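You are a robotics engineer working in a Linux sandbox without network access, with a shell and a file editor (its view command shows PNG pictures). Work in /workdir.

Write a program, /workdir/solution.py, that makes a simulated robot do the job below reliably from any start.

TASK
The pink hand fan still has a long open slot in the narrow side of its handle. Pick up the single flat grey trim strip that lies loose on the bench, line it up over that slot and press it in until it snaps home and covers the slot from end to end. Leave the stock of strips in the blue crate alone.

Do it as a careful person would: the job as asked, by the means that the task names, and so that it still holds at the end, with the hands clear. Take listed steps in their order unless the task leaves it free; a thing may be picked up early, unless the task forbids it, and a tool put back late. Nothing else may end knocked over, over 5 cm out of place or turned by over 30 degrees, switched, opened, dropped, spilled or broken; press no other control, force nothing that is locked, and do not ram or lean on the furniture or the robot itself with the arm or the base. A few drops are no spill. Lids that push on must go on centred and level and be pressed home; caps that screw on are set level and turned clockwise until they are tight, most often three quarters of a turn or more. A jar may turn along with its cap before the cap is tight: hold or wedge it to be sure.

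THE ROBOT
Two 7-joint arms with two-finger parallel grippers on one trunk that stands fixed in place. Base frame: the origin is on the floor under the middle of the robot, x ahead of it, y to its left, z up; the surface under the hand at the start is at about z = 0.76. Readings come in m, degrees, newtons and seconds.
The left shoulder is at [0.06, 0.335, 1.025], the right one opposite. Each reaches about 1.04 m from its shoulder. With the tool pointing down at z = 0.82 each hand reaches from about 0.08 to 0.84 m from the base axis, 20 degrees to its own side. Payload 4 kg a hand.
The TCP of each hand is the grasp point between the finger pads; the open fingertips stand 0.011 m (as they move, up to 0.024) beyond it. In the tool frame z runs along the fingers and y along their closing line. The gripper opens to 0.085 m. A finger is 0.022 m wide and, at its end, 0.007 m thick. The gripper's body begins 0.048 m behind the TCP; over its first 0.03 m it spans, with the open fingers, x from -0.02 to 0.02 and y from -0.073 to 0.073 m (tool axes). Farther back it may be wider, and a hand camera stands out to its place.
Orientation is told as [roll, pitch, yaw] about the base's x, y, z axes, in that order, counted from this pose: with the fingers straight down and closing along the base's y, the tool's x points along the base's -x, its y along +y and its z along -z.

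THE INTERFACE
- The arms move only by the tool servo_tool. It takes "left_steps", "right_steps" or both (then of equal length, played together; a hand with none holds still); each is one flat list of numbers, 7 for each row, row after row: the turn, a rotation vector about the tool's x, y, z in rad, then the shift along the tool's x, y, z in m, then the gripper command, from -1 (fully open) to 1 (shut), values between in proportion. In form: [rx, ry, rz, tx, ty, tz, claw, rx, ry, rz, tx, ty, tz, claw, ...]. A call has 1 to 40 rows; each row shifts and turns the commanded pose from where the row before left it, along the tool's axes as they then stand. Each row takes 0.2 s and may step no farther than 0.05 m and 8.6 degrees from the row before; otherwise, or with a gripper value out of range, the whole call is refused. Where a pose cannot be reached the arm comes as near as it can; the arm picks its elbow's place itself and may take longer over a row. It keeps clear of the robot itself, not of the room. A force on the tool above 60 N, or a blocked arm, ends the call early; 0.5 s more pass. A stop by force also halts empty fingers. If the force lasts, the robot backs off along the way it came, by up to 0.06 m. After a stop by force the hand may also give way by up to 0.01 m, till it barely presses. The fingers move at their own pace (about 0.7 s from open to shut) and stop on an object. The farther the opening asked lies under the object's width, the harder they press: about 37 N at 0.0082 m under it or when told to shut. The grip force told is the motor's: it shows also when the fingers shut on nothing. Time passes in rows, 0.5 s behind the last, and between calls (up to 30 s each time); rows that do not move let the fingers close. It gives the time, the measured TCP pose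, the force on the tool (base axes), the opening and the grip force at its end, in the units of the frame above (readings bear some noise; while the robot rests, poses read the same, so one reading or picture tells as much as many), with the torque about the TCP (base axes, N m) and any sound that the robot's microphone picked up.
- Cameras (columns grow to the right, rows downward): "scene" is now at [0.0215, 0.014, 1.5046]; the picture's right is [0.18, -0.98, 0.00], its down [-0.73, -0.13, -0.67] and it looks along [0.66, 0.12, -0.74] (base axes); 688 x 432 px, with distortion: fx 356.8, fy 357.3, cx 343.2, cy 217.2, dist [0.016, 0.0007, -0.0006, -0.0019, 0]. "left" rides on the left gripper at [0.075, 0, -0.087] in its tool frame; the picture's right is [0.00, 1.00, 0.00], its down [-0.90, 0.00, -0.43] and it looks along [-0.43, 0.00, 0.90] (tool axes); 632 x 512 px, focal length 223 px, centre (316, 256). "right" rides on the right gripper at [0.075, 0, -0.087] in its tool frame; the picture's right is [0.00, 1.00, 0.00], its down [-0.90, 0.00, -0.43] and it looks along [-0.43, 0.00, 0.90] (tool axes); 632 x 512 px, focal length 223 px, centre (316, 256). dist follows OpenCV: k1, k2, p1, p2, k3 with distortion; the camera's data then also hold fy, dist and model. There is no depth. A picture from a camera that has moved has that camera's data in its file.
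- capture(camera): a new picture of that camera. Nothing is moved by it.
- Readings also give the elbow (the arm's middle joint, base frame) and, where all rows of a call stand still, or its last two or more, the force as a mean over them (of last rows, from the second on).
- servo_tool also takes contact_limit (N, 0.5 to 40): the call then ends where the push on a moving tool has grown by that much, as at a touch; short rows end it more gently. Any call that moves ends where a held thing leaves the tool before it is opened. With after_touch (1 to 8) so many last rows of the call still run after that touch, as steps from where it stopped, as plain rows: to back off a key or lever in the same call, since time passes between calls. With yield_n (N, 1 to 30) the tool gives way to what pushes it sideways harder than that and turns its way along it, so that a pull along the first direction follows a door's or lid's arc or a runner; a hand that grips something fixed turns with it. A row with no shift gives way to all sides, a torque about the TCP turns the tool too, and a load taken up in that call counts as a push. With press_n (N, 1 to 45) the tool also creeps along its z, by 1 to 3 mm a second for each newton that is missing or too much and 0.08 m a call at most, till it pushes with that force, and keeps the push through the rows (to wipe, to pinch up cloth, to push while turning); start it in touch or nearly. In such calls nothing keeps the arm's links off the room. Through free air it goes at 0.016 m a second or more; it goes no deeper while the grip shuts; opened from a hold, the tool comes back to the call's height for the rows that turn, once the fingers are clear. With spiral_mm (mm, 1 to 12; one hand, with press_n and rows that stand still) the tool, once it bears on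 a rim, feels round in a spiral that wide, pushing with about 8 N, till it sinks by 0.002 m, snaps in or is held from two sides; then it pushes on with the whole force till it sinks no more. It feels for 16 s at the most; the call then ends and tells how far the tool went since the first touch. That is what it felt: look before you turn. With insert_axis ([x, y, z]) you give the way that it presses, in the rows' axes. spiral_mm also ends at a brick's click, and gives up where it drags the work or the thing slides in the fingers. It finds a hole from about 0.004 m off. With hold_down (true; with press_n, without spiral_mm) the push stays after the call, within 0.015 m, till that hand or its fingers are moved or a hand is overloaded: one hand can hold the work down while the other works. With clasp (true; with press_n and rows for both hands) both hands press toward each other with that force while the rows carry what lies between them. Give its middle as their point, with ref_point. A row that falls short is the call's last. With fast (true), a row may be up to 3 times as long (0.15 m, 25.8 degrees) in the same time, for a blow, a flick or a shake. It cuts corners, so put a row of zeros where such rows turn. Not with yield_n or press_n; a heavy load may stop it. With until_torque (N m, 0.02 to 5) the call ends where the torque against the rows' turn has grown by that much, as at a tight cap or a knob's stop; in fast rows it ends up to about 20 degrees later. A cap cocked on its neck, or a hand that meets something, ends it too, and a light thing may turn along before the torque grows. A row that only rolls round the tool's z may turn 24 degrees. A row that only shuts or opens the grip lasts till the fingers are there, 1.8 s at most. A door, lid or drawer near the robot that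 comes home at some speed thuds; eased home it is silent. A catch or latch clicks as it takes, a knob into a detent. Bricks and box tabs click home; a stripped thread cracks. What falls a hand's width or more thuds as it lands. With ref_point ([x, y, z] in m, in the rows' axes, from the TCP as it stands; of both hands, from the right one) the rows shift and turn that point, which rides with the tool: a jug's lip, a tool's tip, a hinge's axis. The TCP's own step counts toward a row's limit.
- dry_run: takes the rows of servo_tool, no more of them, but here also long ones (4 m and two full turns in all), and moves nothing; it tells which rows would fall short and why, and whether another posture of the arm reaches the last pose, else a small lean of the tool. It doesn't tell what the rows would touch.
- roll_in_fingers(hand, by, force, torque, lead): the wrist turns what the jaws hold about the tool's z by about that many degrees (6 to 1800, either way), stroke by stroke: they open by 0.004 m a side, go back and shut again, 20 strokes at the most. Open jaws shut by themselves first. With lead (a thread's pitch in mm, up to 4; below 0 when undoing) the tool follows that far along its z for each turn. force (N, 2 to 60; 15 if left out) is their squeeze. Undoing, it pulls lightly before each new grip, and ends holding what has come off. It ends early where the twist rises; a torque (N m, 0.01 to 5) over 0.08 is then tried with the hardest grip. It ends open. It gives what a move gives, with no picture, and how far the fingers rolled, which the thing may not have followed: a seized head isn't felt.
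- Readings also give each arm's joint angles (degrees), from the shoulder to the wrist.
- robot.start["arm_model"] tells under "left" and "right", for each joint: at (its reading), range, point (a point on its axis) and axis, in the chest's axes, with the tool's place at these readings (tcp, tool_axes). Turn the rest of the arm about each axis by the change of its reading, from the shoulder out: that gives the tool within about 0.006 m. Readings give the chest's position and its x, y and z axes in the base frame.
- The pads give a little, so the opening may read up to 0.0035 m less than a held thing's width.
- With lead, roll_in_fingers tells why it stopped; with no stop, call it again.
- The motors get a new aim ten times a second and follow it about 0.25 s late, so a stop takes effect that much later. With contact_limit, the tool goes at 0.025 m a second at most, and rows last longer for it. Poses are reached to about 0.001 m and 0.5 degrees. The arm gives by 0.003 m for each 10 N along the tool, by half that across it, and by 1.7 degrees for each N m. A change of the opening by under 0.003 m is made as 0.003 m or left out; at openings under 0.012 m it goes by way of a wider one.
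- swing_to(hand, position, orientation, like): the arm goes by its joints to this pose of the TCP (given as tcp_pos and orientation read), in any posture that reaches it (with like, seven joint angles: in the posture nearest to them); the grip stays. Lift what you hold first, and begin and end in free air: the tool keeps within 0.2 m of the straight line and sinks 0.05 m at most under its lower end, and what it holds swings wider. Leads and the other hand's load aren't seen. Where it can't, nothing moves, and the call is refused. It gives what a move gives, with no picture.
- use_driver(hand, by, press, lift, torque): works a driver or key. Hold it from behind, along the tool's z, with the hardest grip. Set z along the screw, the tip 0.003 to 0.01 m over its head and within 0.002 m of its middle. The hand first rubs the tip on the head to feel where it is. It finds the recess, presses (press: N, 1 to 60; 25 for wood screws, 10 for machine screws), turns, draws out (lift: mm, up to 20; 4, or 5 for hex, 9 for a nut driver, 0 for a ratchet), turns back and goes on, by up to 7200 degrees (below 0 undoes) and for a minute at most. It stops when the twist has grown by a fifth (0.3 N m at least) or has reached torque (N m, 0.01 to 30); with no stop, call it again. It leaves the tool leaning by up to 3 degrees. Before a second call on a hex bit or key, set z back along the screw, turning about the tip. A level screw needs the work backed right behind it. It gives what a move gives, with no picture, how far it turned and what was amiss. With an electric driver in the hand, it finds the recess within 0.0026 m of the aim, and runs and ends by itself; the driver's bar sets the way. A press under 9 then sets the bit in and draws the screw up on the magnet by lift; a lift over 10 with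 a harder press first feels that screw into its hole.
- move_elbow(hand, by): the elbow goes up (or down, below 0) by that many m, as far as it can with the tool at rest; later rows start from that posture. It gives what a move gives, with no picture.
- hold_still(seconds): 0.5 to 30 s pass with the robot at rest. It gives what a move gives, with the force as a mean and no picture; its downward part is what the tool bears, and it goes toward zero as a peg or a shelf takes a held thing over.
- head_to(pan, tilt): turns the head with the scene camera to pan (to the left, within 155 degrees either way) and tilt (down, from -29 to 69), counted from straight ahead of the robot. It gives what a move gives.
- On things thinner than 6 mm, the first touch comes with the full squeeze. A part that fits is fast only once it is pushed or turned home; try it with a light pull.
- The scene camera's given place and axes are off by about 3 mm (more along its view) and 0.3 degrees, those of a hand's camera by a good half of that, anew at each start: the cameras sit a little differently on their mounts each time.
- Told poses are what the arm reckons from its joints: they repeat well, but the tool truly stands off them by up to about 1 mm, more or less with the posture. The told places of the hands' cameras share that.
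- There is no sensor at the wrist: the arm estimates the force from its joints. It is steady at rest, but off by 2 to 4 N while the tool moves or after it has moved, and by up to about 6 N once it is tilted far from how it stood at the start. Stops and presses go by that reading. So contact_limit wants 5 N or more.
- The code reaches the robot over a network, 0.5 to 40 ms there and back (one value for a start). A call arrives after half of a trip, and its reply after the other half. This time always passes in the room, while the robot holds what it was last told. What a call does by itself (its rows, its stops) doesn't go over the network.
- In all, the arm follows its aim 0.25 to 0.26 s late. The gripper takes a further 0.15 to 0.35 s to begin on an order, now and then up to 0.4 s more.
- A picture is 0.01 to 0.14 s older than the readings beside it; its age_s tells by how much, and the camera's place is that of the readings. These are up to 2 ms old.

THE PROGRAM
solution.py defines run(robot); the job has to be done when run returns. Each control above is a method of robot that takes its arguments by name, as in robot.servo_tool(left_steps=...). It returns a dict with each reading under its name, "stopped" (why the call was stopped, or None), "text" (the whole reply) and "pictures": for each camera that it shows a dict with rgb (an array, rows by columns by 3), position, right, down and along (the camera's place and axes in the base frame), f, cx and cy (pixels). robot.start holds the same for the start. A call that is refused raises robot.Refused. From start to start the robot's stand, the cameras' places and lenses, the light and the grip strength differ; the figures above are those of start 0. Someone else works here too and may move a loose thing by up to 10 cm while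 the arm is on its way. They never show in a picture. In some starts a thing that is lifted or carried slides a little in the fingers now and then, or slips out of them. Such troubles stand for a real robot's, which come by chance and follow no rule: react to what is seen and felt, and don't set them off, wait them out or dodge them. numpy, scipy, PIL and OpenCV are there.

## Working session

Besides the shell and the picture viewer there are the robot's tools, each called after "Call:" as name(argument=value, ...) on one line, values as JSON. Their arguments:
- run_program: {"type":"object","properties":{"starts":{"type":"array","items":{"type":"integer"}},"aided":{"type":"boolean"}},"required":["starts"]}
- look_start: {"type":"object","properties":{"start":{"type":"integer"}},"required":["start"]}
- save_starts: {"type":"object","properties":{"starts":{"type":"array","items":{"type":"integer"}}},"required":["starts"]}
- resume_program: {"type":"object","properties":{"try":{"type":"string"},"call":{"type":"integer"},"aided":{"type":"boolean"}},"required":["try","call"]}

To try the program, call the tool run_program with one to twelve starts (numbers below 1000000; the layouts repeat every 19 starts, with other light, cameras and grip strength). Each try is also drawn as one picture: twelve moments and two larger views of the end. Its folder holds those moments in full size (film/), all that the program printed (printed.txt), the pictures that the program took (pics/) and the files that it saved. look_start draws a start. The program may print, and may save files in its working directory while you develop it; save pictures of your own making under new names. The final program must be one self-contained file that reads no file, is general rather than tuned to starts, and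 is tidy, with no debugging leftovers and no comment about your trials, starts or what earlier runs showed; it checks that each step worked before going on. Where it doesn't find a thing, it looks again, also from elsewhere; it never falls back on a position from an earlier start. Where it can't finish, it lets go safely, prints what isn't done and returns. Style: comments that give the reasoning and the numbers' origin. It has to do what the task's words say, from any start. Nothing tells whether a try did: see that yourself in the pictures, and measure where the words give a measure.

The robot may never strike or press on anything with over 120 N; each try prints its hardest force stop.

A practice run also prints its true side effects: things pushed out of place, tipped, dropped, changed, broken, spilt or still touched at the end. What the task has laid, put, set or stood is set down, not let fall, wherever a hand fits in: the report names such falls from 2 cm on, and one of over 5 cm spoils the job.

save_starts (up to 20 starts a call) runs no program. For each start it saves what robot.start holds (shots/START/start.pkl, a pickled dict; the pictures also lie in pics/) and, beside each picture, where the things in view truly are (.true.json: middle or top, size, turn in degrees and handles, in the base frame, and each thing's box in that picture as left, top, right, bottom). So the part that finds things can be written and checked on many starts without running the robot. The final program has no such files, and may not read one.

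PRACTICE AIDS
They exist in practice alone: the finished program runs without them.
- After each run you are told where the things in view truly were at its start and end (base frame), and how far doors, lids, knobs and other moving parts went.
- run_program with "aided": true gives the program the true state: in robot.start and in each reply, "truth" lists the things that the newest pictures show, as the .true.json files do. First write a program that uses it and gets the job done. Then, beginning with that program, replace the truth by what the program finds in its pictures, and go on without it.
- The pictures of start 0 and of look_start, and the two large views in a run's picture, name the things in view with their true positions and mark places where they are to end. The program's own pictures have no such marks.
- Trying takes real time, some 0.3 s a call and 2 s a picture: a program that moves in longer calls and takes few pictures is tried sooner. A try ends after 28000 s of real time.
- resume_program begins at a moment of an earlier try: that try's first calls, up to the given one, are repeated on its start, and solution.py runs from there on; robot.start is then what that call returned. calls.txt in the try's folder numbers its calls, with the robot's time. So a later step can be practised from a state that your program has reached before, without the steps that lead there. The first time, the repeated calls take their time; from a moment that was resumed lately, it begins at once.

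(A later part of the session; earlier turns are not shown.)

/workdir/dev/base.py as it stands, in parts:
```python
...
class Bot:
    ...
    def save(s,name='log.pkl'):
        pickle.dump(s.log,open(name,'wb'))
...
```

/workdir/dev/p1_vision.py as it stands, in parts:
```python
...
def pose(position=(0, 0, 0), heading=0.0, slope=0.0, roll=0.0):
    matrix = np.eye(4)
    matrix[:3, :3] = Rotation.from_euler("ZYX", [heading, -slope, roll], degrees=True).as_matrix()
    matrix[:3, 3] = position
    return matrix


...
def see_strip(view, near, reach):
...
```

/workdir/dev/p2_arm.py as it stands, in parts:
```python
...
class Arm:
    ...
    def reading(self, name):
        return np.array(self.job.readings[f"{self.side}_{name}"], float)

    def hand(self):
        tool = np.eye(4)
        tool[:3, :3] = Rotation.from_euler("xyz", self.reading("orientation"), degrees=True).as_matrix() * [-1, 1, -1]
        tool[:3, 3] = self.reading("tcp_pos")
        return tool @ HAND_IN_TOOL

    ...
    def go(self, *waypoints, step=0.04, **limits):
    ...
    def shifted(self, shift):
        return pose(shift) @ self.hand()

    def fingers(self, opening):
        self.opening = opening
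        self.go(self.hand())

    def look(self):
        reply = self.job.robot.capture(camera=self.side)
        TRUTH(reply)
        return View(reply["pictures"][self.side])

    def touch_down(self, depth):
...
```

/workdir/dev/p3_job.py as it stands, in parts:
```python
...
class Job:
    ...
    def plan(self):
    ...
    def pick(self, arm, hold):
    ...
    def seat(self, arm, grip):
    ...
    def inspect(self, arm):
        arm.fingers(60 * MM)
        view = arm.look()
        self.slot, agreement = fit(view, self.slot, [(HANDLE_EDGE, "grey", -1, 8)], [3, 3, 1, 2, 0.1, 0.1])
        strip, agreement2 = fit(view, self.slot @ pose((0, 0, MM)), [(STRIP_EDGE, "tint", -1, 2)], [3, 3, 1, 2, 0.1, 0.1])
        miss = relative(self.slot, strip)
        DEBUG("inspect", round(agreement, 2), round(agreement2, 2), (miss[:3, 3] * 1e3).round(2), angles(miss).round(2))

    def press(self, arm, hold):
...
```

View /workdir/pics/slip.png

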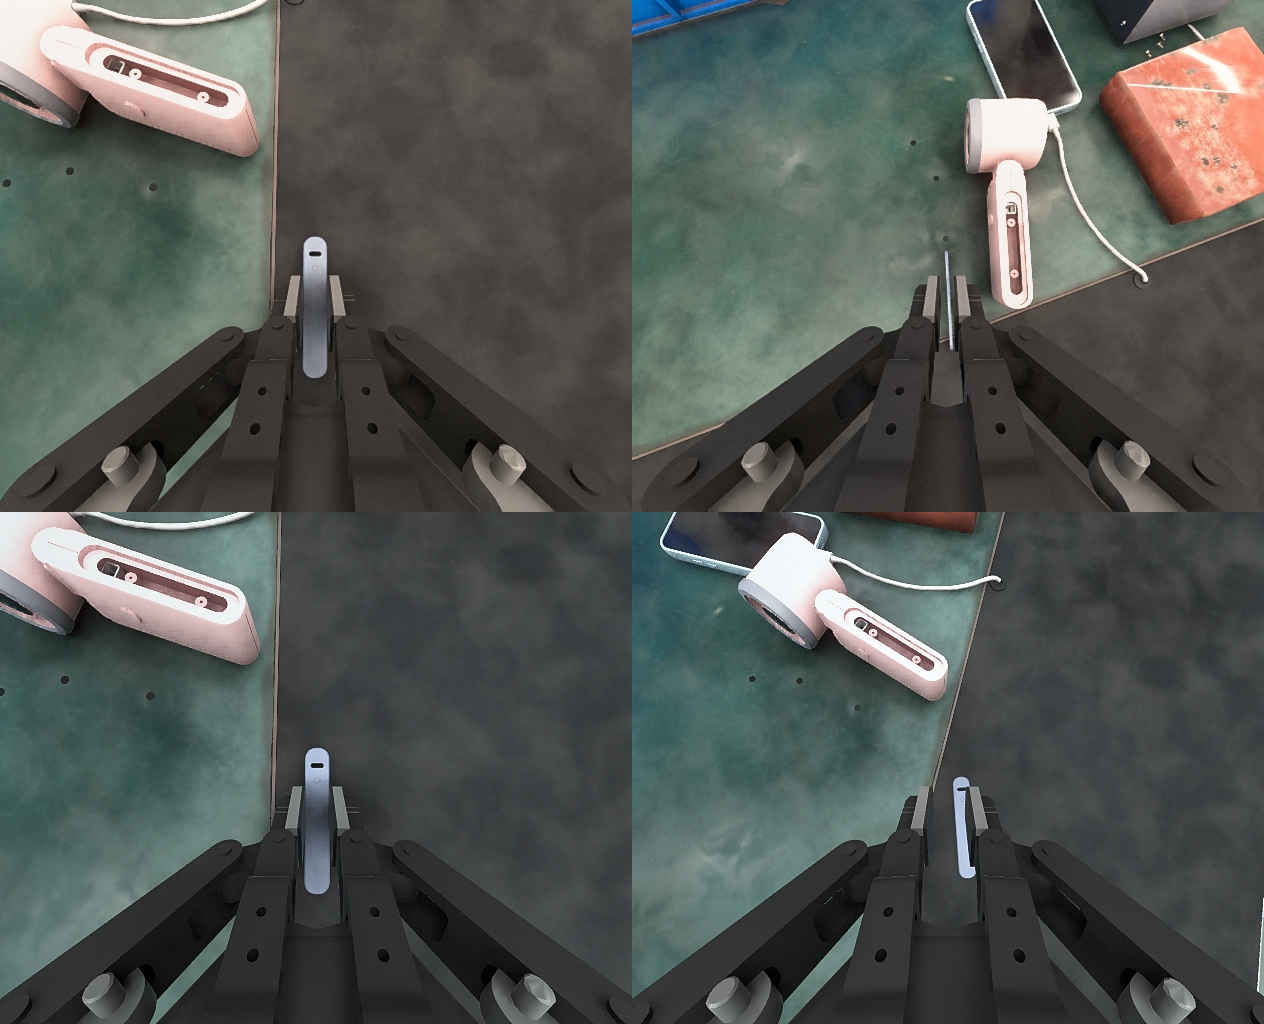

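```bash
cd /workdir; for s in 2 4 5 6 8 9 10 11 12 13; do echo == $s; grep -E "touch" runs/013_start$s/printed.txt | awk '{print $1,$2,$3,$4,$5}' | tr '\n' ';'; echo; grep -A1 "heard snap" runs/013_start$s/printed.txt | tail -1; grep -E "slot\?" runs/013_start$s/printed.txt; grep -E "^  down" runs/013_start$s/printed.txt; grep -m1 -B2 "miss" runs/013_start$s/printed.txt; done; python - <<'E'
import pickle
s=pickle.load(open('shots/3/start.pkl','rb'))
print(s['arm_model']['left'])
print([k for k in s])
E
```

```text
== 2
touch [0.6718 0.0485 0.7598] [-0.6;touch [0.6718 0.0485 0.7598] [-0.9;touch [ 0.7526 -0.074 0.8036];touch [ 0.7528 -0.074 0.8036];
  press [-3.9  2.1 21.8] [ 0.7532 -0.0743  0.802 ]
  slot? 0.8 0.97 [ 0.7535 -0.0733  0.8018] [-18.1957   3.1954  -0.0306]
  down 1.0 [0.4278 0.0018 1.0677]
  handle 0.95 [ 0.52 -0.37 -0.25  0.13  0.01  0.   -0.17]
  strip  0.82 [ 0.31 -0.02  0.1   0.33  0.02 -0.   -0.28]
  miss [-0.22 -2.51  4.  ] [-0.33  0.26  0.17]
== 4
touch [0.6201 0.0496 0.7599] [-1.2;touch [0.62 0.0498 0.7599] [-1.3;touch [ 0.6955 -0.0854 0.8002];
  landed 11 [ 0.596   1.0171 -0.5251]
  slot? 0.79 0.98 [ 0.7031 -0.0743  0.8014] [-17.9465   3.2044  -0.0402]
  down 1.0 [ 1.3089 -0.0224  2.5768]
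  handle 0.97 [ 0.85 -0.11  0.91  0.1   0.01 -0.   -0.01]
  strip  0.93 [ 0.16  0.15 -2.77  0.01  0.01  0.    0.87]
  miss [-1.58  1.42  2.08] [0.06 0.5  0.08]
== 5
touch [0.6709 0.0499 0.7599] [-0.6;touch [0.6708 0.05 0.76 ];touch [ 0.7635 -0.0672 0.8046];touch [ 0.7632 -0.0672 0.8045];
  slot? 0.81 0.94 [ 0.7536 -0.075   0.7998] [-17.9981   3.2051  -0.0419]
  down 1.0 [ 0.6602 -0.3101 -1.5125]
  handle 0.98 [ 0.23 -0.01 -1.21  0.29  0.01 -0.    0.12]
  strip  0.93 [-0.51  0.   -1.88  0.13 -0.01  0.    0.17]
  miss [-1.05 -0.86  5.57] [-0.2   0.35 -0.24]
== 6
touch [0.7192 0.0494 0.7605] [1.1;touch [0.7192 0.0495 0.7605] [1.5;touch [ 0.809 -0.0668 0.8052];touch [ 0.8088 -0.0667 0.8052];
  slot? 0.78 0.96 [ 0.8042 -0.0757  0.7994] [-17.9107   3.1955  -0.0496]
  down 1.0 [-0.5387  0.557  -1.514 ]
  handle 0.98 [-0.08 -0.74 -1.26  0.07  0.    0.    0.07]
  strip  0.91 [ 0.29 -0.44 -0.29 -0.12 -0.01 -0.   -0.17]
  miss [0.1  1.25 3.79] [0.02 0.14 0.23]
== 8
touch [0.6723 0.0478 0.7588] [;touch [0.6723 0.0479 0.7588] [;touch [ 0.7554 -0.0694 0.803;touch [ 0.7554 -0.0697 0.803;
  press [-5.8  4.3 22.2] [ 0.7554 -0.0698  0.8011]
  slot? 0.8 0.93 [ 0.7538 -0.0732  0.7997] [-18.4025   3.2004  -0.0905]
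  down 1.0 [ 0.2397 -0.6819  0.7974]
  handle 0.98 [ 0.3  -0.53  1.86  0.21  0.    0.    0.08]
  strip  0.78 [-0.85  0.46 -2.24  0.06 -0.   -0.    0.67]
  miss [-1.45 -0.63  1.88] [-0.4   0.35 -0.14]
== 9
touch [0.7199 0.0495 0.7594] [-1.4;touch [0.7199 0.0495 0.7594] [-1.6;touch [ 0.8023 -0.0825 0.8028];touch [ 0.8024 -0.0822 0.8028];
  press [-4.7  4.1 24. ] [ 0.8029 -0.0823  0.8011]
  slot? 0.79 0.95 [ 0.8019 -0.0763  0.7994] [-18.1549   3.1949  -0.0363]
  down 1.0 [-0.1936  0.1133  0.1246]
  handle 0.95 [-0.42  1.75 -0.54  0.16  0.   -0.   -0.22]
  strip  0.9 [-0.33  0.04 -0.9  -0.05 -0.    0.    0.02]
  miss [-0.29 -0.23  4.81] [-0.33  0.31 -0.22]
== 10
touch [0.6223 0.0477 0.7598] [-0.4;touch [0.6224 0.0478 0.7598] [-0.4;touch [ 0.7132 -0.0632 0.8044];touch [ 0.713 -0.0631 0.8044];
  slot? 0.81 0.88 [ 0.7046 -0.0757  0.7935] [-17.8427   3.1945  -0.0516]
  down 1.0 [ 0.0469 -0.7778  0.1051]
  handle 0.95 [ 0.44  1.02  5.91 -0.32  0.    0.   -0.  ]
  strip  0.71 [-0.02  0.14 -1.32  0.05 -0.01 -0.   -0.33]
  miss [-0.45 -2.3  -0.38] [0.58 0.14 0.07]
== 11
touch [0.6686 0.0485 0.7597] [0.4;touch [0.6686 0.0487 0.7597] [;touch [ 0.7527 -0.0773 0.8033];touch [ 0.7529 -0.0774 0.8033];
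  press [-4.9  2.6 22.9] [ 0.7531 -0.0777  0.8018]
  slot? 0.77 0.97 [ 0.7537 -0.0751  0.8013] [-18.244    3.1953  -0.0264]
  down 1.0 [ 0.5303 -0.0711  1.4596]
  handle 1.0 [ 0.23 -0.54 -0.59  0.13  0.01 -0.    0.01]
  strip  0.89 [ 0.03 -0.03 -0.31 -0.02 -0.01 -0.   -0.24]
  miss [0.17 1.39 4.58] [-0.24  0.45  0.1 ]
== 12
touch [0.7231 0.0505 0.7597] [-0.9;touch [0.7231 0.0505 0.7597] [-1.;touch [ 0.8056 -0.0677 0.8036];touch [ 0.8056 -0.0678 0.8036];
  press [-5.9  4.5 25.1] [ 0.8057 -0.0679  0.8018]
  slot? 0.81 0.93 [ 0.8046 -0.0724  0.7981] [-18.2863   3.201   -0.027 ]
  down 1.0 [-1.1125  0.2954 -2.6442]
  handle 1.0 [-0.12 -0.34 -1.62  0.31  0.01  0.    0.07]
  strip  0.81 [-0.24 -0.11 -0.61 -0.03 -0.01 -0.   -0.14]
  miss [ 0.17 -0.5   4.9 ] [-0.21  0.1  -0.07]
== 13
touch [0.619 0.0495 0.76 ];touch [0.6192 0.0494 0.76 ];touch [ 0.7005 -0.0774 0.8033];touch [ 0.7002 -0.0773 0.8033];
  slot? 0.78 0.94 [ 0.7022 -0.0745  0.803 ] [-17.9197   3.1921  -0.0462]
  down 1.0 [ 2.3622 -0.1631  3.6593]
  handle 0.95 [ 0.95 -0.67  1.14  0.03  0.01 -0.   -0.16]
  strip  0.76 [ 0.22 -0.37 -1.58 -0.14 -0.01  0.    0.48]
  miss [-4.37  0.2   1.99] [-0.06  0.17  0.16]
{'at': [-0.77, 18.64, -36.48, 86.42, 11.19, 78.61, 143.48], 'range': [[-175.0, 175.0], [-126.0, 126.0], [-175.0, 175.0], [2.0, 145.0], [-175.0, 175.0], [-117.0, 117.0], [-175.0, 175.0]], 'point': [[0.06, 0.33, -0.1284], [0.0599, 0.3354, 0.0], [0.1271, 0.3426, 0.1993], [0.1908, 0.3384, 0.3999], [0.3516, 0.2117, 0.36], [0.435, 0.1498, 0.3391], [0.4349, 0.1497, 0.1716]], 'axis': [[0.0, 0.0, -1.0], [-0.0134, 0.9999, 0.0], [0.3196, 0.0043, 0.9475], [0.5526, 0.8115, -0.1901], [0.7882, -0.5829, -0.1973], [0.5946, 0.804, 0.0002], [0.0002, 0.0, -1.0]], 'slides': [False, False, False, False, False, False, False], 'tcp': [0.4349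, 0.1497, 0.0296], 'tool_axes': [[-1.0, -0.0005, -0.0002], [-0.0005, 1.0, 0.0], [0.0002, 0.0, -1.0]]}
['stopped', 'text', 't', 'left_tcp_pos', 'left_orientation', 'left_wrist_force', 'left_ft_torque', 'left_grip_width', 'left_grasp_force', 'left_joint angles', 'left_elbow', 'right_tcp_pos', 'right_orientation', 'right_wrist_force', 'right_ft_torque', 'right_grip_width', 'right_grasp_force', 'right_joint angles', 'right_elbow', 'chest position', 'chest axes', 'head pan, tilt', 'pictures', 'arm_model']
```

```bash
cd /workdir && cat > dev/x_head.py <<'E'


def resumed(robot):
    """dev only: a Job on a resumed try"""
    if "arm_model" not in robot.start:
        pts = lambda s: {"point": [[0,0,0],[0.0599,s*0.3354,0],[0,0,0],[0.1908,s*0.3384,0.3999],[0,0,0],[0.435,s*0.1498,0.3391],[0,0,0]], "tcp": [0.4349,s*0.1497,0.0296]}
        robot.start["arm_model"] = {"left": pts(1), "right": pts(-1)}
        robot.start.setdefault("chest position", [0, 0, 1.0247])
    return Job(robot)
E
cat > dev/x1.py <<'E'

def run(robot):
    print(robot.start["text"][:1500])
    job = resumed(robot); arm = job.arms[0]
    s = pose((0.782, -0.015, 0.767), -17)
    arm.fingers(0.085)
    arm.go(s @ pose((0, 0, 0.08), 0, 32)); arm.look()
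    arm.go(s @ pose((0, 0.07, 0.05), 0, 32)); arm.look()
    arm.go(s @ pose((0, 0.07, 0.09), 0, 32), s @ pose((0, -0.07, 0.09), 0, 32)); arm.look()
    arm.go(s @ pose((0, 0.05, 0.09), 0, 32))
    arm.opening = 0
    # tip toward +y (away from the fan)
    arm.go(s @ pose((-0.02, -0.014, 0.03), 0, 32))
    arm.go(s @ pose((-0.02, -0.014, 0.002), 0, 32), step=0.005, contact_limit=6)
    arm.look()
    arm.go(s @ pose((-0.02, 0.02, 0.002), 0, 32), step=0.005)
    arm.opening = 0.04
    arm.go(s @ pose((0, 0.02, 0.03), 0, 32)); arm.look()
    arm.go(s @ pose((0, 0.01, 0.01), 0, 32)); arm.look()
E
cat dev/p1_vision.py dev/p2_arm.py dev/p3_job.py dev/x_head.py dev/x1.py > solution.py
```

```text
(no output)
```

Call:
resume_program(try="runs/013_start3", call=19, aided=true)

```text
start 3: the program ran to its end; ended at 44 s after 16 calls; force stops 0; side effects: none; picture: runs/014_start3/film.png
truly, at the start (base frame, m): screwless hand fan middle [0.813, -0.079, 0.783], turned -18.0 degrees; trim strip middle [0.72, 0.05, 0.761], turned -90.0 degrees; charging cable middle [0.814, -0.17, 0.763]; driver bit middle [0.753, -0.511, 0.777], turned to -0.0 degrees (shut 0.0, open 360.0)
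truly, at the end (base frame, m): screwless hand fan middle [0.813, -0.079, 0.783], turned -18.0 degrees; trim strip middle [0.785, -0.006, 0.761], turned -17.0 degrees; fan button middle [0.832, -0.072, 0.784], slid to -0.0 (shut 0.0, open 0.001); fan head middle [0.897, -0.106, 0.788], turned to 0.0 degrees (shut 0.0, open 80.0); charging cable middle [0.814, -0.17, 0.763]; charging plug middle [0.91, -0.172, 0.765], turned -91.0 degrees; phone middle [0.993, -0.174, 0.765], turned -91.0 degrees; red work block middle [0.85, -0.3, 0.775], turned -88.0 degrees; small screwdriver middle [0.891, -0.375, 0.764], turned -78.0 degrees; screw feeder middle [1.055, -0.341, 0.836], turned -90.0 degrees
truly, parts that move: driver bit turns from 0 (shut) to 360 (open) degrees: -0 at the start, -0 to -0 on the way, -0 at the end; fan head turns from 0 (shut) to 80 (open) degrees: 0 at the start, 0 to 0 on the way, 0 at the end; fan button slides from 0 (shut) to 1 (open) mm: -0 at the start, -0 to -0 on the way, -0 at the end
t: 30.2
left_tcp_pos: [0.7781, -0.0119, 0.8519]
left_orientation: [-0.1, 33.7, 160.1]
left_wrist_force: [0.4, 0.2, -0.6]
left_ft_torque: [-0.11, -0.1, -0.02]
left_grip_width: 0.0076
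left_grasp_force: 0.1
left_joint angles: [31.6, 56.0, 10.4, 62.9, -8.3, 28.1, -2.2]
left_elbow: [0.3609, 0.152, 1.2589]
right_tcp_pos: [0.3979, -0.4091, 1.0537]
right_orientation: [0.2, -0.2, -79.9]
right_wrist_force: [0.3, 0.3, 0.3]
right_ft_torque: [-0.12, -0.05, -0.02]
right_grip_width: 0.0851
right_grasp_force: 0.2
right_joint angles: [-69.9, 17.0, -72.4, 97.6, 16.8, 77.4, 94.6]
right_elbow: [0.0909, -0.4439, 1.429]
left joints allow a turn about the tool's z of: [220.0, -200.0]
chest position: [-0.0002, 0.0001, 1.0249]
chest axes: [[1.0, 0.0, 0.0], [0.0, 1.0, 0.0], [0.0, 0.0, 1.0]]
head pan, tilt: [0.0, 44.9]
stopped in row 12 (left hand): the held thing left the tool; the commanded pose is now the measured one
   TRUE screwless hand fan [0.813, -0.079, 0.783] -18.0 3 [0.76, 0.806]
   TRUE trim strip [0.782, -0.015, 0.767] -17.0 90 [0.76, 0.774]
   TRUE screwless hand fan [0.813, -0.079, 0.783] -18.0 3 [0.76, 0.806]
   TRUE trim strip [0.782, -0.015, 0.767] -17.0 90 [0.76, 0.774]
   TRUE screwless hand fan [0.813, -0.079, 0.783] -18.0 3 [0.76, 0.806]
   TRUE trim strip [0.782, -0.015, 0.767] -17.0 90 [0.76, 0.774]
   TRUE screwless hand fan [0.813, -0.079, 0.783] -18.0 3 [0.76, 0.806]
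   TRUE trim strip [0.782, -0.015, 0.767] -17.0 90 [0.76, 0.774]
   TRUE screwless hand fan [0.813, -0.079, 0.783] -18.0 3 [0.76, 0.806]
   TRUE trim strip [0.785, -0.006, 0.761] -17.0 0 [0.76, 0.762]
   TRUE screwless hand fan [0.813, -0.079, 0.783] -18.0 3 [0.76, 0.806]
   TRUE trim strip [0.785, -0.006, 0.761] -17.0 0 [0.76, 0.762]
```

```bash
cd /workdir && ls runs/014_start3/pics && python - <<'E'
from PIL import Image
import glob
fs=sorted(glob.glob('runs/014_start3/pics/*_left.png'))[-6:]
W=Image.new('RGB',(3*480,2*600))
for i,f in enumerate(fs):
    im=Image.open(f).crop((196,150,436,450)).resize((480,600),Image.LANCZOS)
    W.paste(im,((i%3)*480,(i//3)*600))
W.save('pics/edge.png')
E
```

```text
028_left.json
028_left.png
030_left.json
030_left.png
033_left.json
033_left.png
037_left.json
037_left.png
041_left.json
041_left.png
043_left.json
043_left.png
```

View /workdir/pics/edge.png

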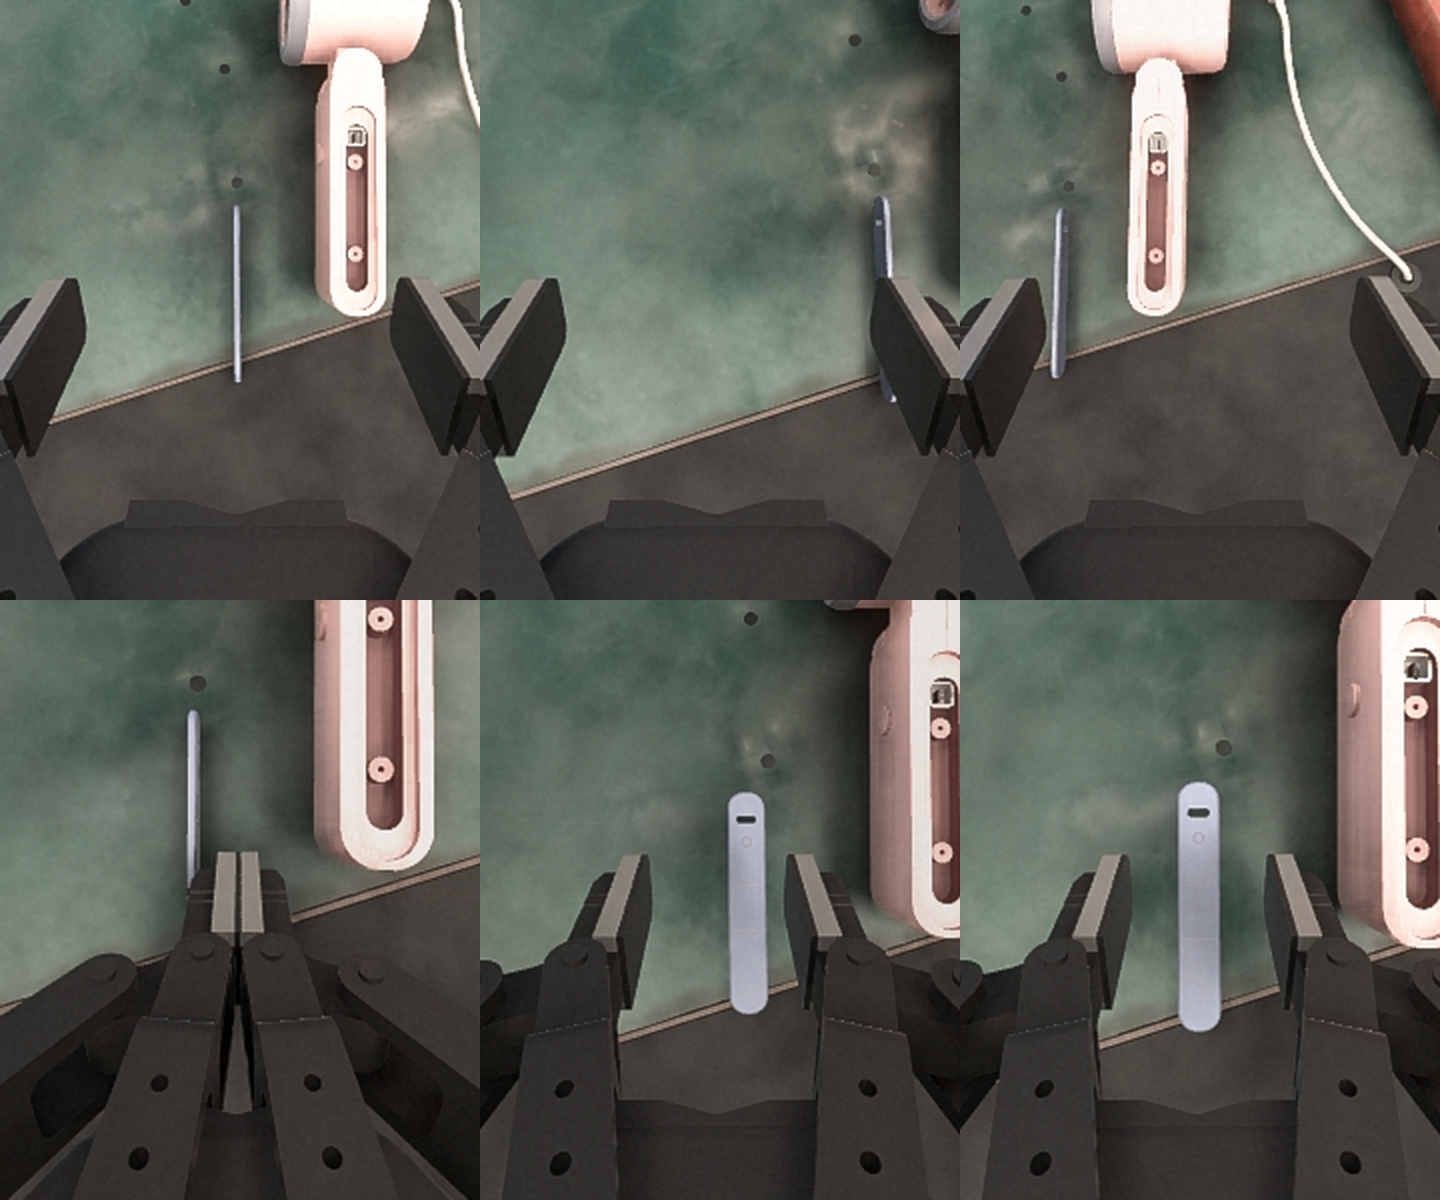

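```bash
cd /workdir && cat > dev/x1.py <<'E'

def run(robot):
    job = resumed(robot); arm = job.arms[0]
    s = pose((0.782, -0.015, 0.767), -17)
    arm.opening = 0
    arm.go(s @ pose((-0.02, 0.016, 0.03), 0, 32))
    arm.go(s @ pose((-0.02, 0.016, 0.002), 0, 32), step=0.005, contact_limit=6)
    arm.go(s @ pose((-0.02, -0.005, 0.002), 0, 32), step=0.005)
    arm.opening = 0.04
    arm.go(s @ pose((0, -0.005, 0.03), 0, 32)); v = arm.look()
    strip = see_strip(v, pose((0.782, -0.02, 0.762)), 0.1)
    arm.opening = 0
    arm.go(strip @ pose((0, 0, 0.012), 0, 32))
    arm.fingers(0)
    arm.touch_down(0.02)
    print(arm.reading("wrist_force"))
    arm.go(arm.shifted((0, 0, -0.003)))
    print(arm.reading("wrist_force"))
    a = arm.hand()
    arm.go(arm.shifted((-0.03, 0.05, 0)), step=0.005)
    print(arm.reading("wrist_force"), arm.hand()[:3, 3] - a[:3, 3])
    arm.go(arm.shifted((0, 0, 0.02)), step=0.005)
    arm.fingers(0.04)
    v = arm.look()
    strip = see_strip(v, pose((0.76, 0.02, 0.762)), 0.1)
    arm.go(strip @ pose((0, 0, 0.012), 0, 32)); arm.look()
    job.strip = strip; job.slot = pose((0.8031, -0.0746, 0.8025), -18, 3.2)
    arm, hold = job.plan()
    grip = job.pick(arm, hold)
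    job.seat(arm, grip)
    job.inspect(arm)
    job.press(arm, hold)
    job.inspect(arm)
    print("snapped", job.snapped)
E
sed -i 's/^TEST_OFFSET = .*/TEST_OFFSET = np.zeros(3)/; s/^HOVER=.*/HOVER=3.5*MM/' dev/p3_job.py
cat dev/p1_vision.py dev/p2_arm.py dev/p3_job.py dev/x_head.py dev/x1.py > solution.py
```

```text
(no output)
```

Call:
resume_program(try="runs/013_start3", call=19, aided=true)

```text
start 3: the program crashed; ended at 49 s after 14 calls; force stops 0; side effects: none; picture: runs/015_start3/film.png
truly, at the start (base frame, m): screwless hand fan middle [0.813, -0.079, 0.783], turned -18.0 degrees; trim strip middle [0.72, 0.05, 0.761], turned -90.0 degrees; charging cable middle [0.814, -0.17, 0.763]; driver bit middle [0.753, -0.511, 0.777], turned to -0.0 degrees (shut 0.0, open 360.0)
truly, at the end (base frame, m): screwless hand fan middle [0.813, -0.079, 0.783], turned -18.0 degrees; trim strip middle [0.768, -0.017, 0.761], turned -17.0 degrees; fan button middle [0.832, -0.072, 0.784], slid to -0.0 (shut 0.0, open 0.001); fan head middle [0.897, -0.106, 0.788], turned to 0.0 degrees (shut 0.0, open 80.0); charging cable middle [0.814, -0.17, 0.763]; charging plug middle [0.91, -0.172, 0.765], turned -91.0 degrees; phone middle [0.993, -0.174, 0.765], turned -91.0 degrees; red work block middle [0.85, -0.3, 0.775], turned -88.0 degrees; small screwdriver middle [0.891, -0.375, 0.764], turned -78.0 degrees
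truly, parts that move: driver bit turns from 0 (shut) to 360 (open) degrees: -0 at the start, -0 to -0 on the way, -0 at the end; fan button slides from 0 (shut) to 1 (open) mm: -0 at the start, -0 to -0 on the way, -0 at the end; fan head turns from 0 (shut) to 80 (open) degrees: 0 at the start, 0 to 0 on the way, 0 at the end
   TRUE screwless hand fan [0.813, -0.079, 0.783] -18.0 3 [0.76, 0.806]
   TRUE trim strip [0.768, -0.017, 0.761] -17.0 0 [0.76, 0.762]
  strip? 0.8 1.0 -111 [ 0.7689 -0.0169  0.7604] [163.0217   0.1218  -0.0006]
  stopped: stopped in row 14 (left hand): the force on the tool changed by as much as was asked; the 
  touch [ 0.768  -0.017   0.7623] [-1.1 -0.2  1.9]
  stopped: stopped in row 6 (left hand): the force on the tool changed by as much as was asked; the c
  touch [ 0.7679 -0.0169  0.7623] [-0.6 -0.3  2.1]
[-0.6 -0.3  2.1]
[-2.2  0.4  4.8]
[ 2.1 -2.3  2.2] [-0.0295  0.0506 -0.0022]
   TRUE screwless hand fan [0.813, -0.079, 0.783] -18.0 3 [0.76, 0.806]
   TRUE trim strip [0.768, -0.017, 0.761] -17.0 0 [0.76, 0.762]
  strip? 0.73 0.7 63 [ 0.7773 -0.0195  0.76  ] [162.9347   0.0475  -0.0051]
  strip? 0.29 0.42 -2 [0.758  0.114  0.7701] [90.2305  0.05    0.0081]
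  strip? 0.15 0.44 3 [ 0.7556 -0.0628  0.7748] [90.1898 -0.1113  0.0127]
Traceback (most recent call last):
  File "solution.py", line 551, in run
    arm.go(strip @ pose((0, 0, 0.012), 0, 32)); arm.look()
           ~~~~~~^~~~~~~~~~~~~~~~~~~~~~~~~~~~
ValueError: matmul: Input operand 0 does not have enough dimensions (has 0, gufunc core with signature (n?,k),(k,m?)->(n?,m?) requires 1)
```

```bash
cd /workdir && ls runs/015_start3/pics && python - <<'E'
from PIL import Image
import glob
fs=sorted(glob.glob('runs/015_start3/pics/*_left.png'))[-2:]
W=Image.new('RGB',(2*720,750))
for i,f in enumerate(fs):
    im=Image.open(f).crop((216,170,456,420)).resize((720,750),Image.LANCZOS)
    W.paste(im,(i*720,0))
W.save('pics/edge.png')
E
```

```text
031_left.json
031_left.png
043_left.json
043_left.png
```

View /workdir/pics/edge.png

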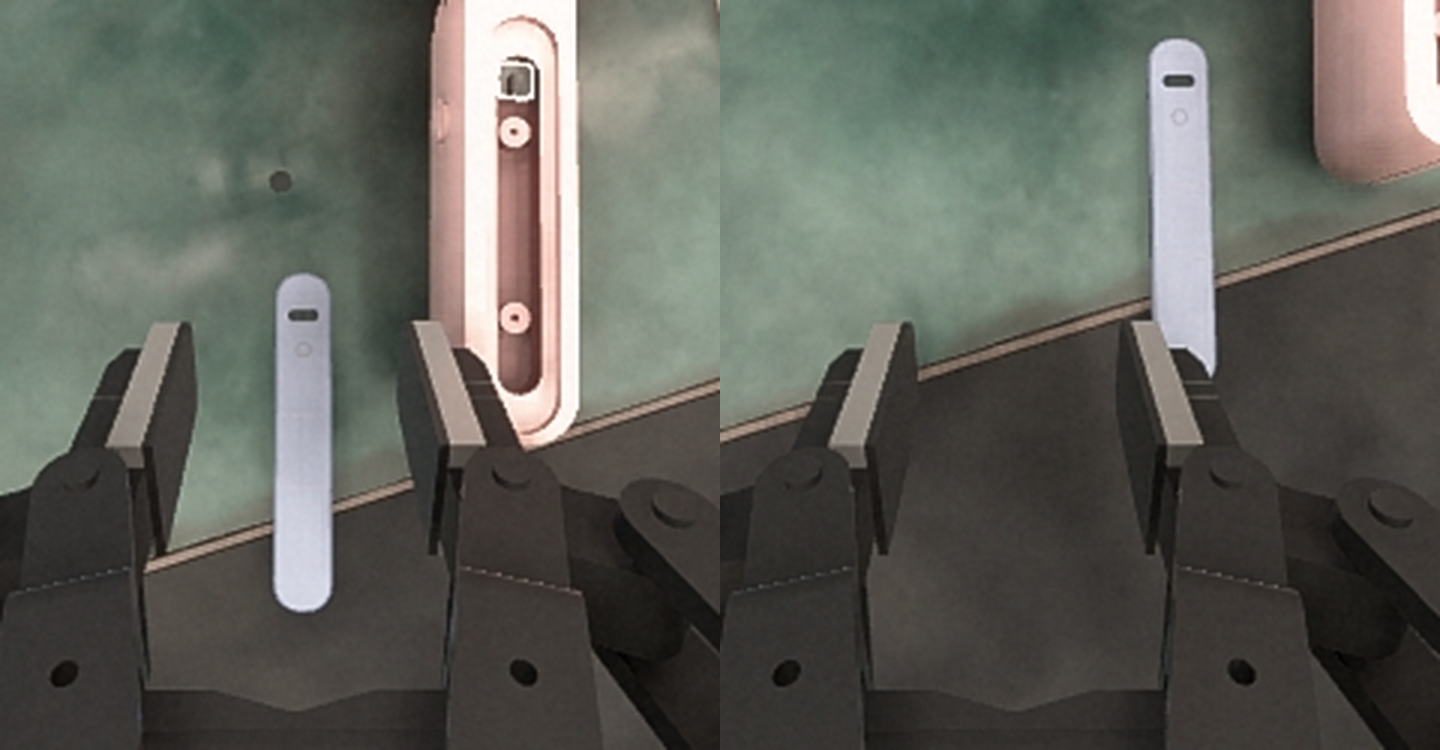

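```bash
cd /workdir && cat > dev/x1.py <<'E'

def run(robot):
    job = resumed(robot); arm = job.arms[0]
    s = pose((0.782, -0.015, 0.767), -17)
    arm.opening = 0
    arm.go(s @ pose((-0.005, 0.018, 0.03), 0, 32)); arm.look()
    arm.go(s @ pose((-0.005, 0.018, 0.003), 0, 32), step=0.005); arm.look()
    for y in (0.009, 0.005, 0.001, -0.005):
        arm.go(s @ pose((-0.005, y, 0.003), 0, 32), step=0.002); arm.look()
    arm.opening = 0.04
    arm.go(s @ pose((0, -0.008, 0.02), 0, 32)); v = arm.look()
    strip = see_strip(v, pose((0.782, -0.02, 0.762)), 0.1)
    job.strip = strip; job.slot = pose((0.8031, -0.0746, 0.8025), -18, 3.2)
    arm, hold = job.plan()
    grip = job.pick(arm, hold)
    job.seat(arm, grip)
    job.inspect(arm)
    job.press(arm, hold)
    job.inspect(arm)
    print("snapped", job.snapped)
E
cat dev/p1_vision.py dev/p2_arm.py dev/p3_job.py dev/x_head.py dev/x1.py > solution.py
```

```text
(no output)
```

Call:
resume_program(try="runs/013_start3", call=19, aided=true)

```text
start 3: the program ran to its end; ended at 99 s after 65 calls; force stops 0; side effects: none; picture: runs/016_start3/film.png
truly, at the start (base frame, m): screwless hand fan middle [0.813, -0.079, 0.783], turned -18.0 degrees; trim strip middle [0.72, 0.05, 0.761], turned -90.0 degrees; charging cable middle [0.814, -0.17, 0.763]; driver bit middle [0.753, -0.511, 0.777], turned to -0.0 degrees (shut 0.0, open 360.0)
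truly, at the end (base frame, m): screwless hand fan middle [0.812, -0.08, 0.783], turned -17.0 degrees; trim strip middle [0.801, -0.076, 0.801], turned -17.0 degrees; fan head middle [0.896, -0.106, 0.788], turned to 0.0 degrees (shut 0.0, open 80.0); charging cable middle [0.814, -0.17, 0.763]; charging plug middle [0.91, -0.172, 0.765], turned -91.0 degrees; phone middle [0.993, -0.174, 0.765], turned -91.0 degrees; red work block middle [0.85, -0.3, 0.775], turned -88.0 degrees; small screw middle [0.758, -0.357, 0.761], turned 30.0 degrees; small screwdriver middle [0.891, -0.375, 0.764], turned -78.0 degrees; screw feeder middle [1.055, -0.341, 0.836], turned -90.0 degrees; driver bit middle [0.753, -0.511, 0.777], turned to -0.0 degrees (shut 0.0, open 360.0)
truly, parts that move: driver bit turns from 0 (shut) to 360 (open) degrees: -0 at the start, -0 to -0 on the way, -0 at the end; fan button slides from 0 (shut) to 1 (open) mm: -0 at the start, -0 to -0 on the way, -0 at the end; fan head turns from 0 (shut) to 80 (open) degrees: 0 at the start, 0 to 0 on the way, 0 at the end
] [-0.35  0.15  0.04]
  landed 6 [ 0.0157 -0.1042  0.0862]
   TRUE screwless hand fan [0.812, -0.079, 0.783] -17.0 3 [0.76, 0.806]
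   TRUE trim strip [0.802, -0.077, 0.806] -17.0 2 [0.804, 0.809]
  handle 0.95 [-0.02  1.03 -0.73 -0.39  0.01  0.   -0.02]
  strip  0.74 [ 0.07  0.37 -1.48  0.23  0.    0.    0.3 ]
  miss [-0.   -1.13  0.81] [ 0.54 -0.16 -0.1 ]
  landed 1 [-0.1015  0.1469 -0.3534]
   TRUE screwless hand fan [0.812, -0.079, 0.783] -17.0 3 [0.76, 0.806]
   TRUE trim strip [0.802, -0.076, 0.805] -17.0 2 [0.802, 0.808]
  handle 0.95 [-0.07 -0.3   0.    0.06  0.01 -0.   -0.07]
  strip  0.79 [-0.15 -0.28 -2.22  0.09 -0.02  0.    0.49]
  miss [ 0.15  0.45 -0.36] [-0.02  0.34  0.04]
  landed 4 [-0.0732  0.1072  0.0914]
   TRUE screwless hand fan [0.812, -0.079, 0.783] -17.0 3 [0.76, 0.806]
   TRUE trim strip [0.802, -0.076, 0.806] -17.0 2 [0.803, 0.809]
  handle 0.95 [ 0.44  0.29  0.87 -0.04  0.   -0.   -0.32]
  strip  0.81 [ 0.08  0.14 -3.38  0.14 -0.   -0.    0.48]
  miss [-0.55 -0.19 -0.83] [-0.03  0.13  0.12]
  landed 2 [-0.2456  0.0163  0.0606]
   TRUE screwless hand fan [0.812, -0.079, 0.783] -17.0 3 [0.76, 0.806]
   TRUE trim strip [0.802, -0.076, 0.806] -17.0 2 [0.804, 0.809]
  handle 0.94 [-0.53 -0.12 -0.55 -0.04  0.01  0.   -0.03]
  strip  0.93 [-0.22  0.08 -1.82  0.18 -0.01  0.    0.4 ]
  miss [0.29 0.13 0.48] [-0.05 -0.27  0.03]
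   TRUE screwless hand fan [0.812, -0.079, 0.783] -17.0 3 [0.76, 0.806]
   TRUE trim strip [0.801, -0.076, 0.802] -17.0 3 [0.799, 0.806]
inspect 0.95 0.82 [-0.88  0.05 -1.03] [ 0.24 -0.    0.  ]
  stopped: stopped in row 11 (left hand): the force on the tool changed by as much as was asked; the 
  touch [ 0.8014 -0.076   0.8034] [ 0.4 -0.9  3.8]
  stopped: stopped in row 7 (left hand): the force on the tool changed by as much as was asked; the c
  touch [ 0.8015 -0.0761  0.8034] [ 0.7 -0.3  3.2]
  press [-0.8  0.1  2.2] [ 0.8015 -0.0761  0.8034]
  press [-0.6  0.4  4.8] [ 0.8017 -0.0761  0.8032]
  press [-2.4  1.7  8.6] [ 0.8017 -0.0763  0.803 ]
  press [-2.2  1.4 11.4] [ 0.8021 -0.0762  0.8028]
  press [-4.5  2.7 15.5] [ 0.8022 -0.0762  0.8026]
  press [-4.4  2.9 18.4] [ 0.8023 -0.0762  0.8025]
  press [-4.   3.1 20.8] [ 0.8023 -0.0764  0.8024]
  heard snap 94.2
  press [-5.7  3.  21.2] [ 0.802  -0.0761  0.8018]
   TRUE screwless hand fan [0.812, -0.08, 0.783] -17.0 3 [0.76, 0.806]
   TRUE trim strip [0.801, -0.076, 0.801] -17.0 3 [0.798, 0.805]
inspect 1.0 0.82 [-0.35 -0.03  1.32] [-0.1  -0.01 -0.  ]
snapped True
```

```bash
cd /workdir && head -60 runs/016_start3/printed.txt | grep -v "hand fan"; python - <<'E'
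from PIL import Image
import glob
fs=sorted(glob.glob('runs/016_start3/pics/*_left.png'))
print(fs)
fs=[f for f in fs if int(f.split('/')[-1][:3])>25][:8]
W=Image.new('RGB',(4*360,2*600))
for i,f in enumerate(fs):
    im=Image.open(f).crop((256,200,376,400)).resize((360,600),Image.LANCZOS)
    W.paste(im,((i%4)*360,(i//4)*600))
W.save('pics/edge.png')
E
```

```text
   TRUE trim strip [0.781, 0.004, 0.797] -17.0 1 [0.796, 0.799]
   TRUE trim strip [0.782, 0.004, 0.772] -17.0 1 [0.771, 0.773]
   TRUE trim strip [0.779, -0.005, 0.771] -17.0 1 [0.77, 0.773]
   TRUE trim strip [0.778, -0.008, 0.772] -17.0 1 [0.77, 0.773]
   TRUE trim strip [0.777, -0.013, 0.771] -18.0 1 [0.77, 0.773]
   TRUE trim strip [0.775, -0.018, 0.772] -17.0 1 [0.77, 0.773]
   TRUE trim strip [0.775, -0.02, 0.761] -17.0 0 [0.76, 0.762]
  strip? 0.78 1.0 -121 [ 0.7758 -0.0196  0.7606] [163.1211   0.0979  -0.0177]
plan left [ 0. 32.  0.]
   TRUE trim strip [0.775, -0.02, 0.761] -17.0 0 [0.76, 0.762]
  strip? 0.8 1.0 -133 [ 0.7759 -0.0196  0.761 ] [163.1573  -0.0055  -0.0022]
   TRUE trim strip [0.775, -0.02, 0.761] -17.0 0 [0.76, 0.762]
  close 1.0 [ 0.7758 -0.0195  0.7608] [-16.864   -0.0613  -0.0065]
  stopped: stopped in row 18 (left hand): the force on the tool changed by as much as was asked; the 
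  touch [ 0.7758 -0.0198  0.7599] [1.6 1.9 1.2]
  stopped: stopped in row 6 (left hand): the force on the tool changed by as much as was asked; the c
  touch [ 0.7755 -0.0197  0.7599] [1.3 1.1 1.8]
   TRUE trim strip [0.775, -0.02, 0.761] -17.0 0 [0.76, 0.762]
  down 1.0 [0.9253 0.1511 0.6034]
  width 0.0143 18.8
   TRUE trim strip [0.775, -0.02, 0.772] -17.0 0 [0.771, 0.774]
  held 0.99 [-0.38  0.19 -0.16 -0.05  1.12  0.01  0.02]
   TRUE trim strip [0.772, -0.007, 0.826] -18.0 2 [0.823, 0.828]
  slot? 0.75 0.93 [ 0.802  -0.0763  0.8004] [-16.582    3.2083  -0.0529]
  held 1.0 [-0.4  -0.12  0.39  0.02  0.76  0.01 -0.02]
   TRUE trim strip [0.801, -0.077, 0.812] -17.0 2 [0.81, 0.815]
  handle 0.85 [-0.11 -0.49  0.01 -0.16  0.    0.   -0.19]
  strip  1.0 [ 0.03  0.06 -2.23  0.16  0.01 -0.    0.38]
  miss [ 0.   -0.31  6.31] [-0.35  0.15  0.04]
  landed 6 [ 0.0157 -0.1042  0.0862]
   TRUE trim strip [0.802, -0.077, 0.806] -17.0 2 [0.804, 0.809]
  handle 0.95 [-0.02  1.03 -0.73 -0.39  0.01  0.   -0.02]
  strip  0.74 [ 0.07  0.37 -1.48  0.23  0.    0.    0.3 ]
  miss [-0.   -1.13  0.81] [ 0.54 -0.16 -0.1 ]
  landed 1 [-0.1015  0.1469 -0.3534]
   TRUE trim strip [0.802, -0.076, 0.805] -17.0 2 [0.802, 0.808]
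  handle 0.95 [-0.07 -0.3   0.    0.06  0.01 -0.   -0.07]
  strip  0.79 [-0.15 -0.28 -2.22  0.09 -0.02  0.    0.49]
  miss [ 0.15  0.45 -0.36] [-0.02  0.34  0.04]
  landed 4 [-0.0732  0.1072  0.0914]
   TRUE trim strip [0.802, -0.076, 0.806] -17.0 2 [0.803, 0.809]
  handle 0.95 [ 0.44  0.29  0.87 -0.04  0.   -0.   -0.32]
  strip  0.81 [ 0.08  0.14 -3.38  0.14 -0.   -0.    0.48]
  miss [-0.55 -0.19 -0.83] [-0.03  0.13  0.12]
['runs/016_start3/pics/027_left.png', 'runs/016_start3/pics/030_left.png', 'runs/016_start3/pics/032_left.png', 'runs/016_start3/pics/034_left.png', 'runs/016_start3/pics/036_left.png', 'runs/016_start3/pics/039_left.png', 'runs/016_start3/pics/041_left.png', 'runs/016_start3/pics/043_left.png', 'runs/016_start3/pics/046_left.png', 'runs/016_start3/pics/051_left.png', 'runs/016_start3/pics/056_left.png', 'runs/016_start3/pics/058_left.png', 'runs/016_start3/pics/061_left.png', 'runs/016_start3/pics/069_left.png', 'runs/016_start3/pics/071_left.png', 'runs/016_start3/pics/077_left.png', 'runs/016_start3/pics/080_left.png', 'runs/016_start3/pics/085_left.png', 'runs/016_start3/pics/102_left.png']
```

View /workdir/pics/edge.png

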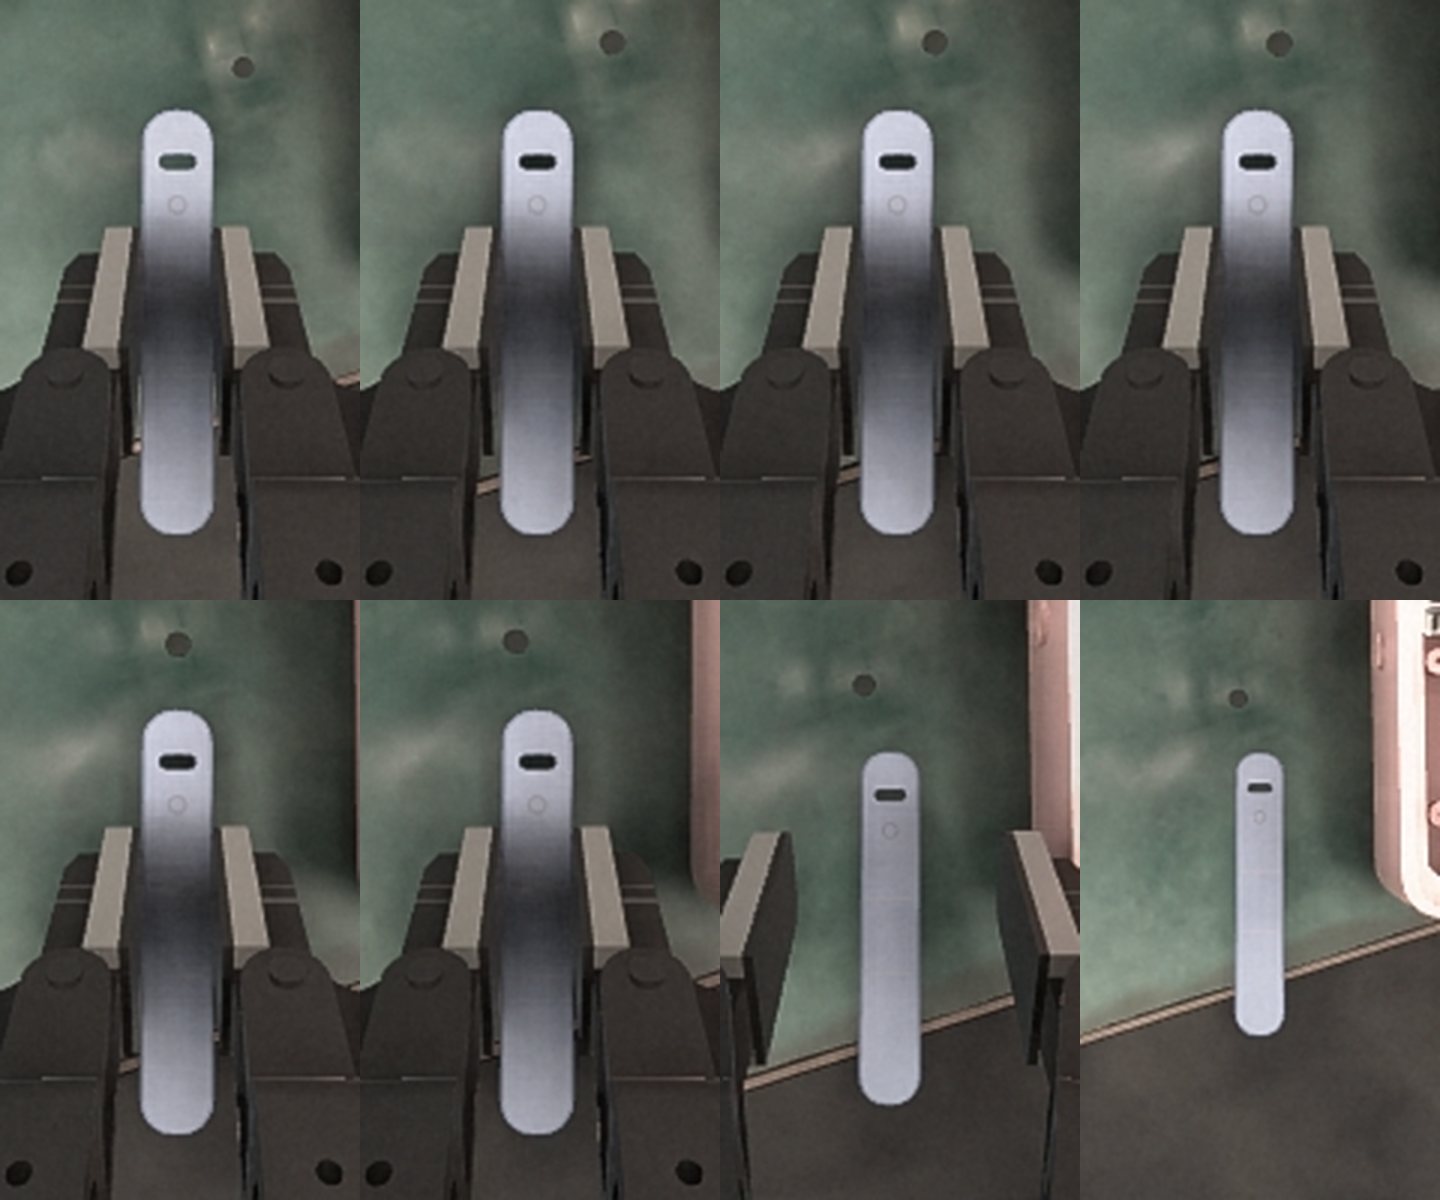

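```bash
cd /workdir && sed -i 's/    job = resumed(robot); arm = job.arms\[0\]/    job = resumed(robot); arm = job.arms[0]; print(robot.start["left_grip_width"], robot.start["t"])/' dev/x1.py && cat dev/p1_vision.py dev/p2_arm.py dev/p3_job.py dev/x_head.py dev/x1.py > solution.py
```

```text
(no output)
```

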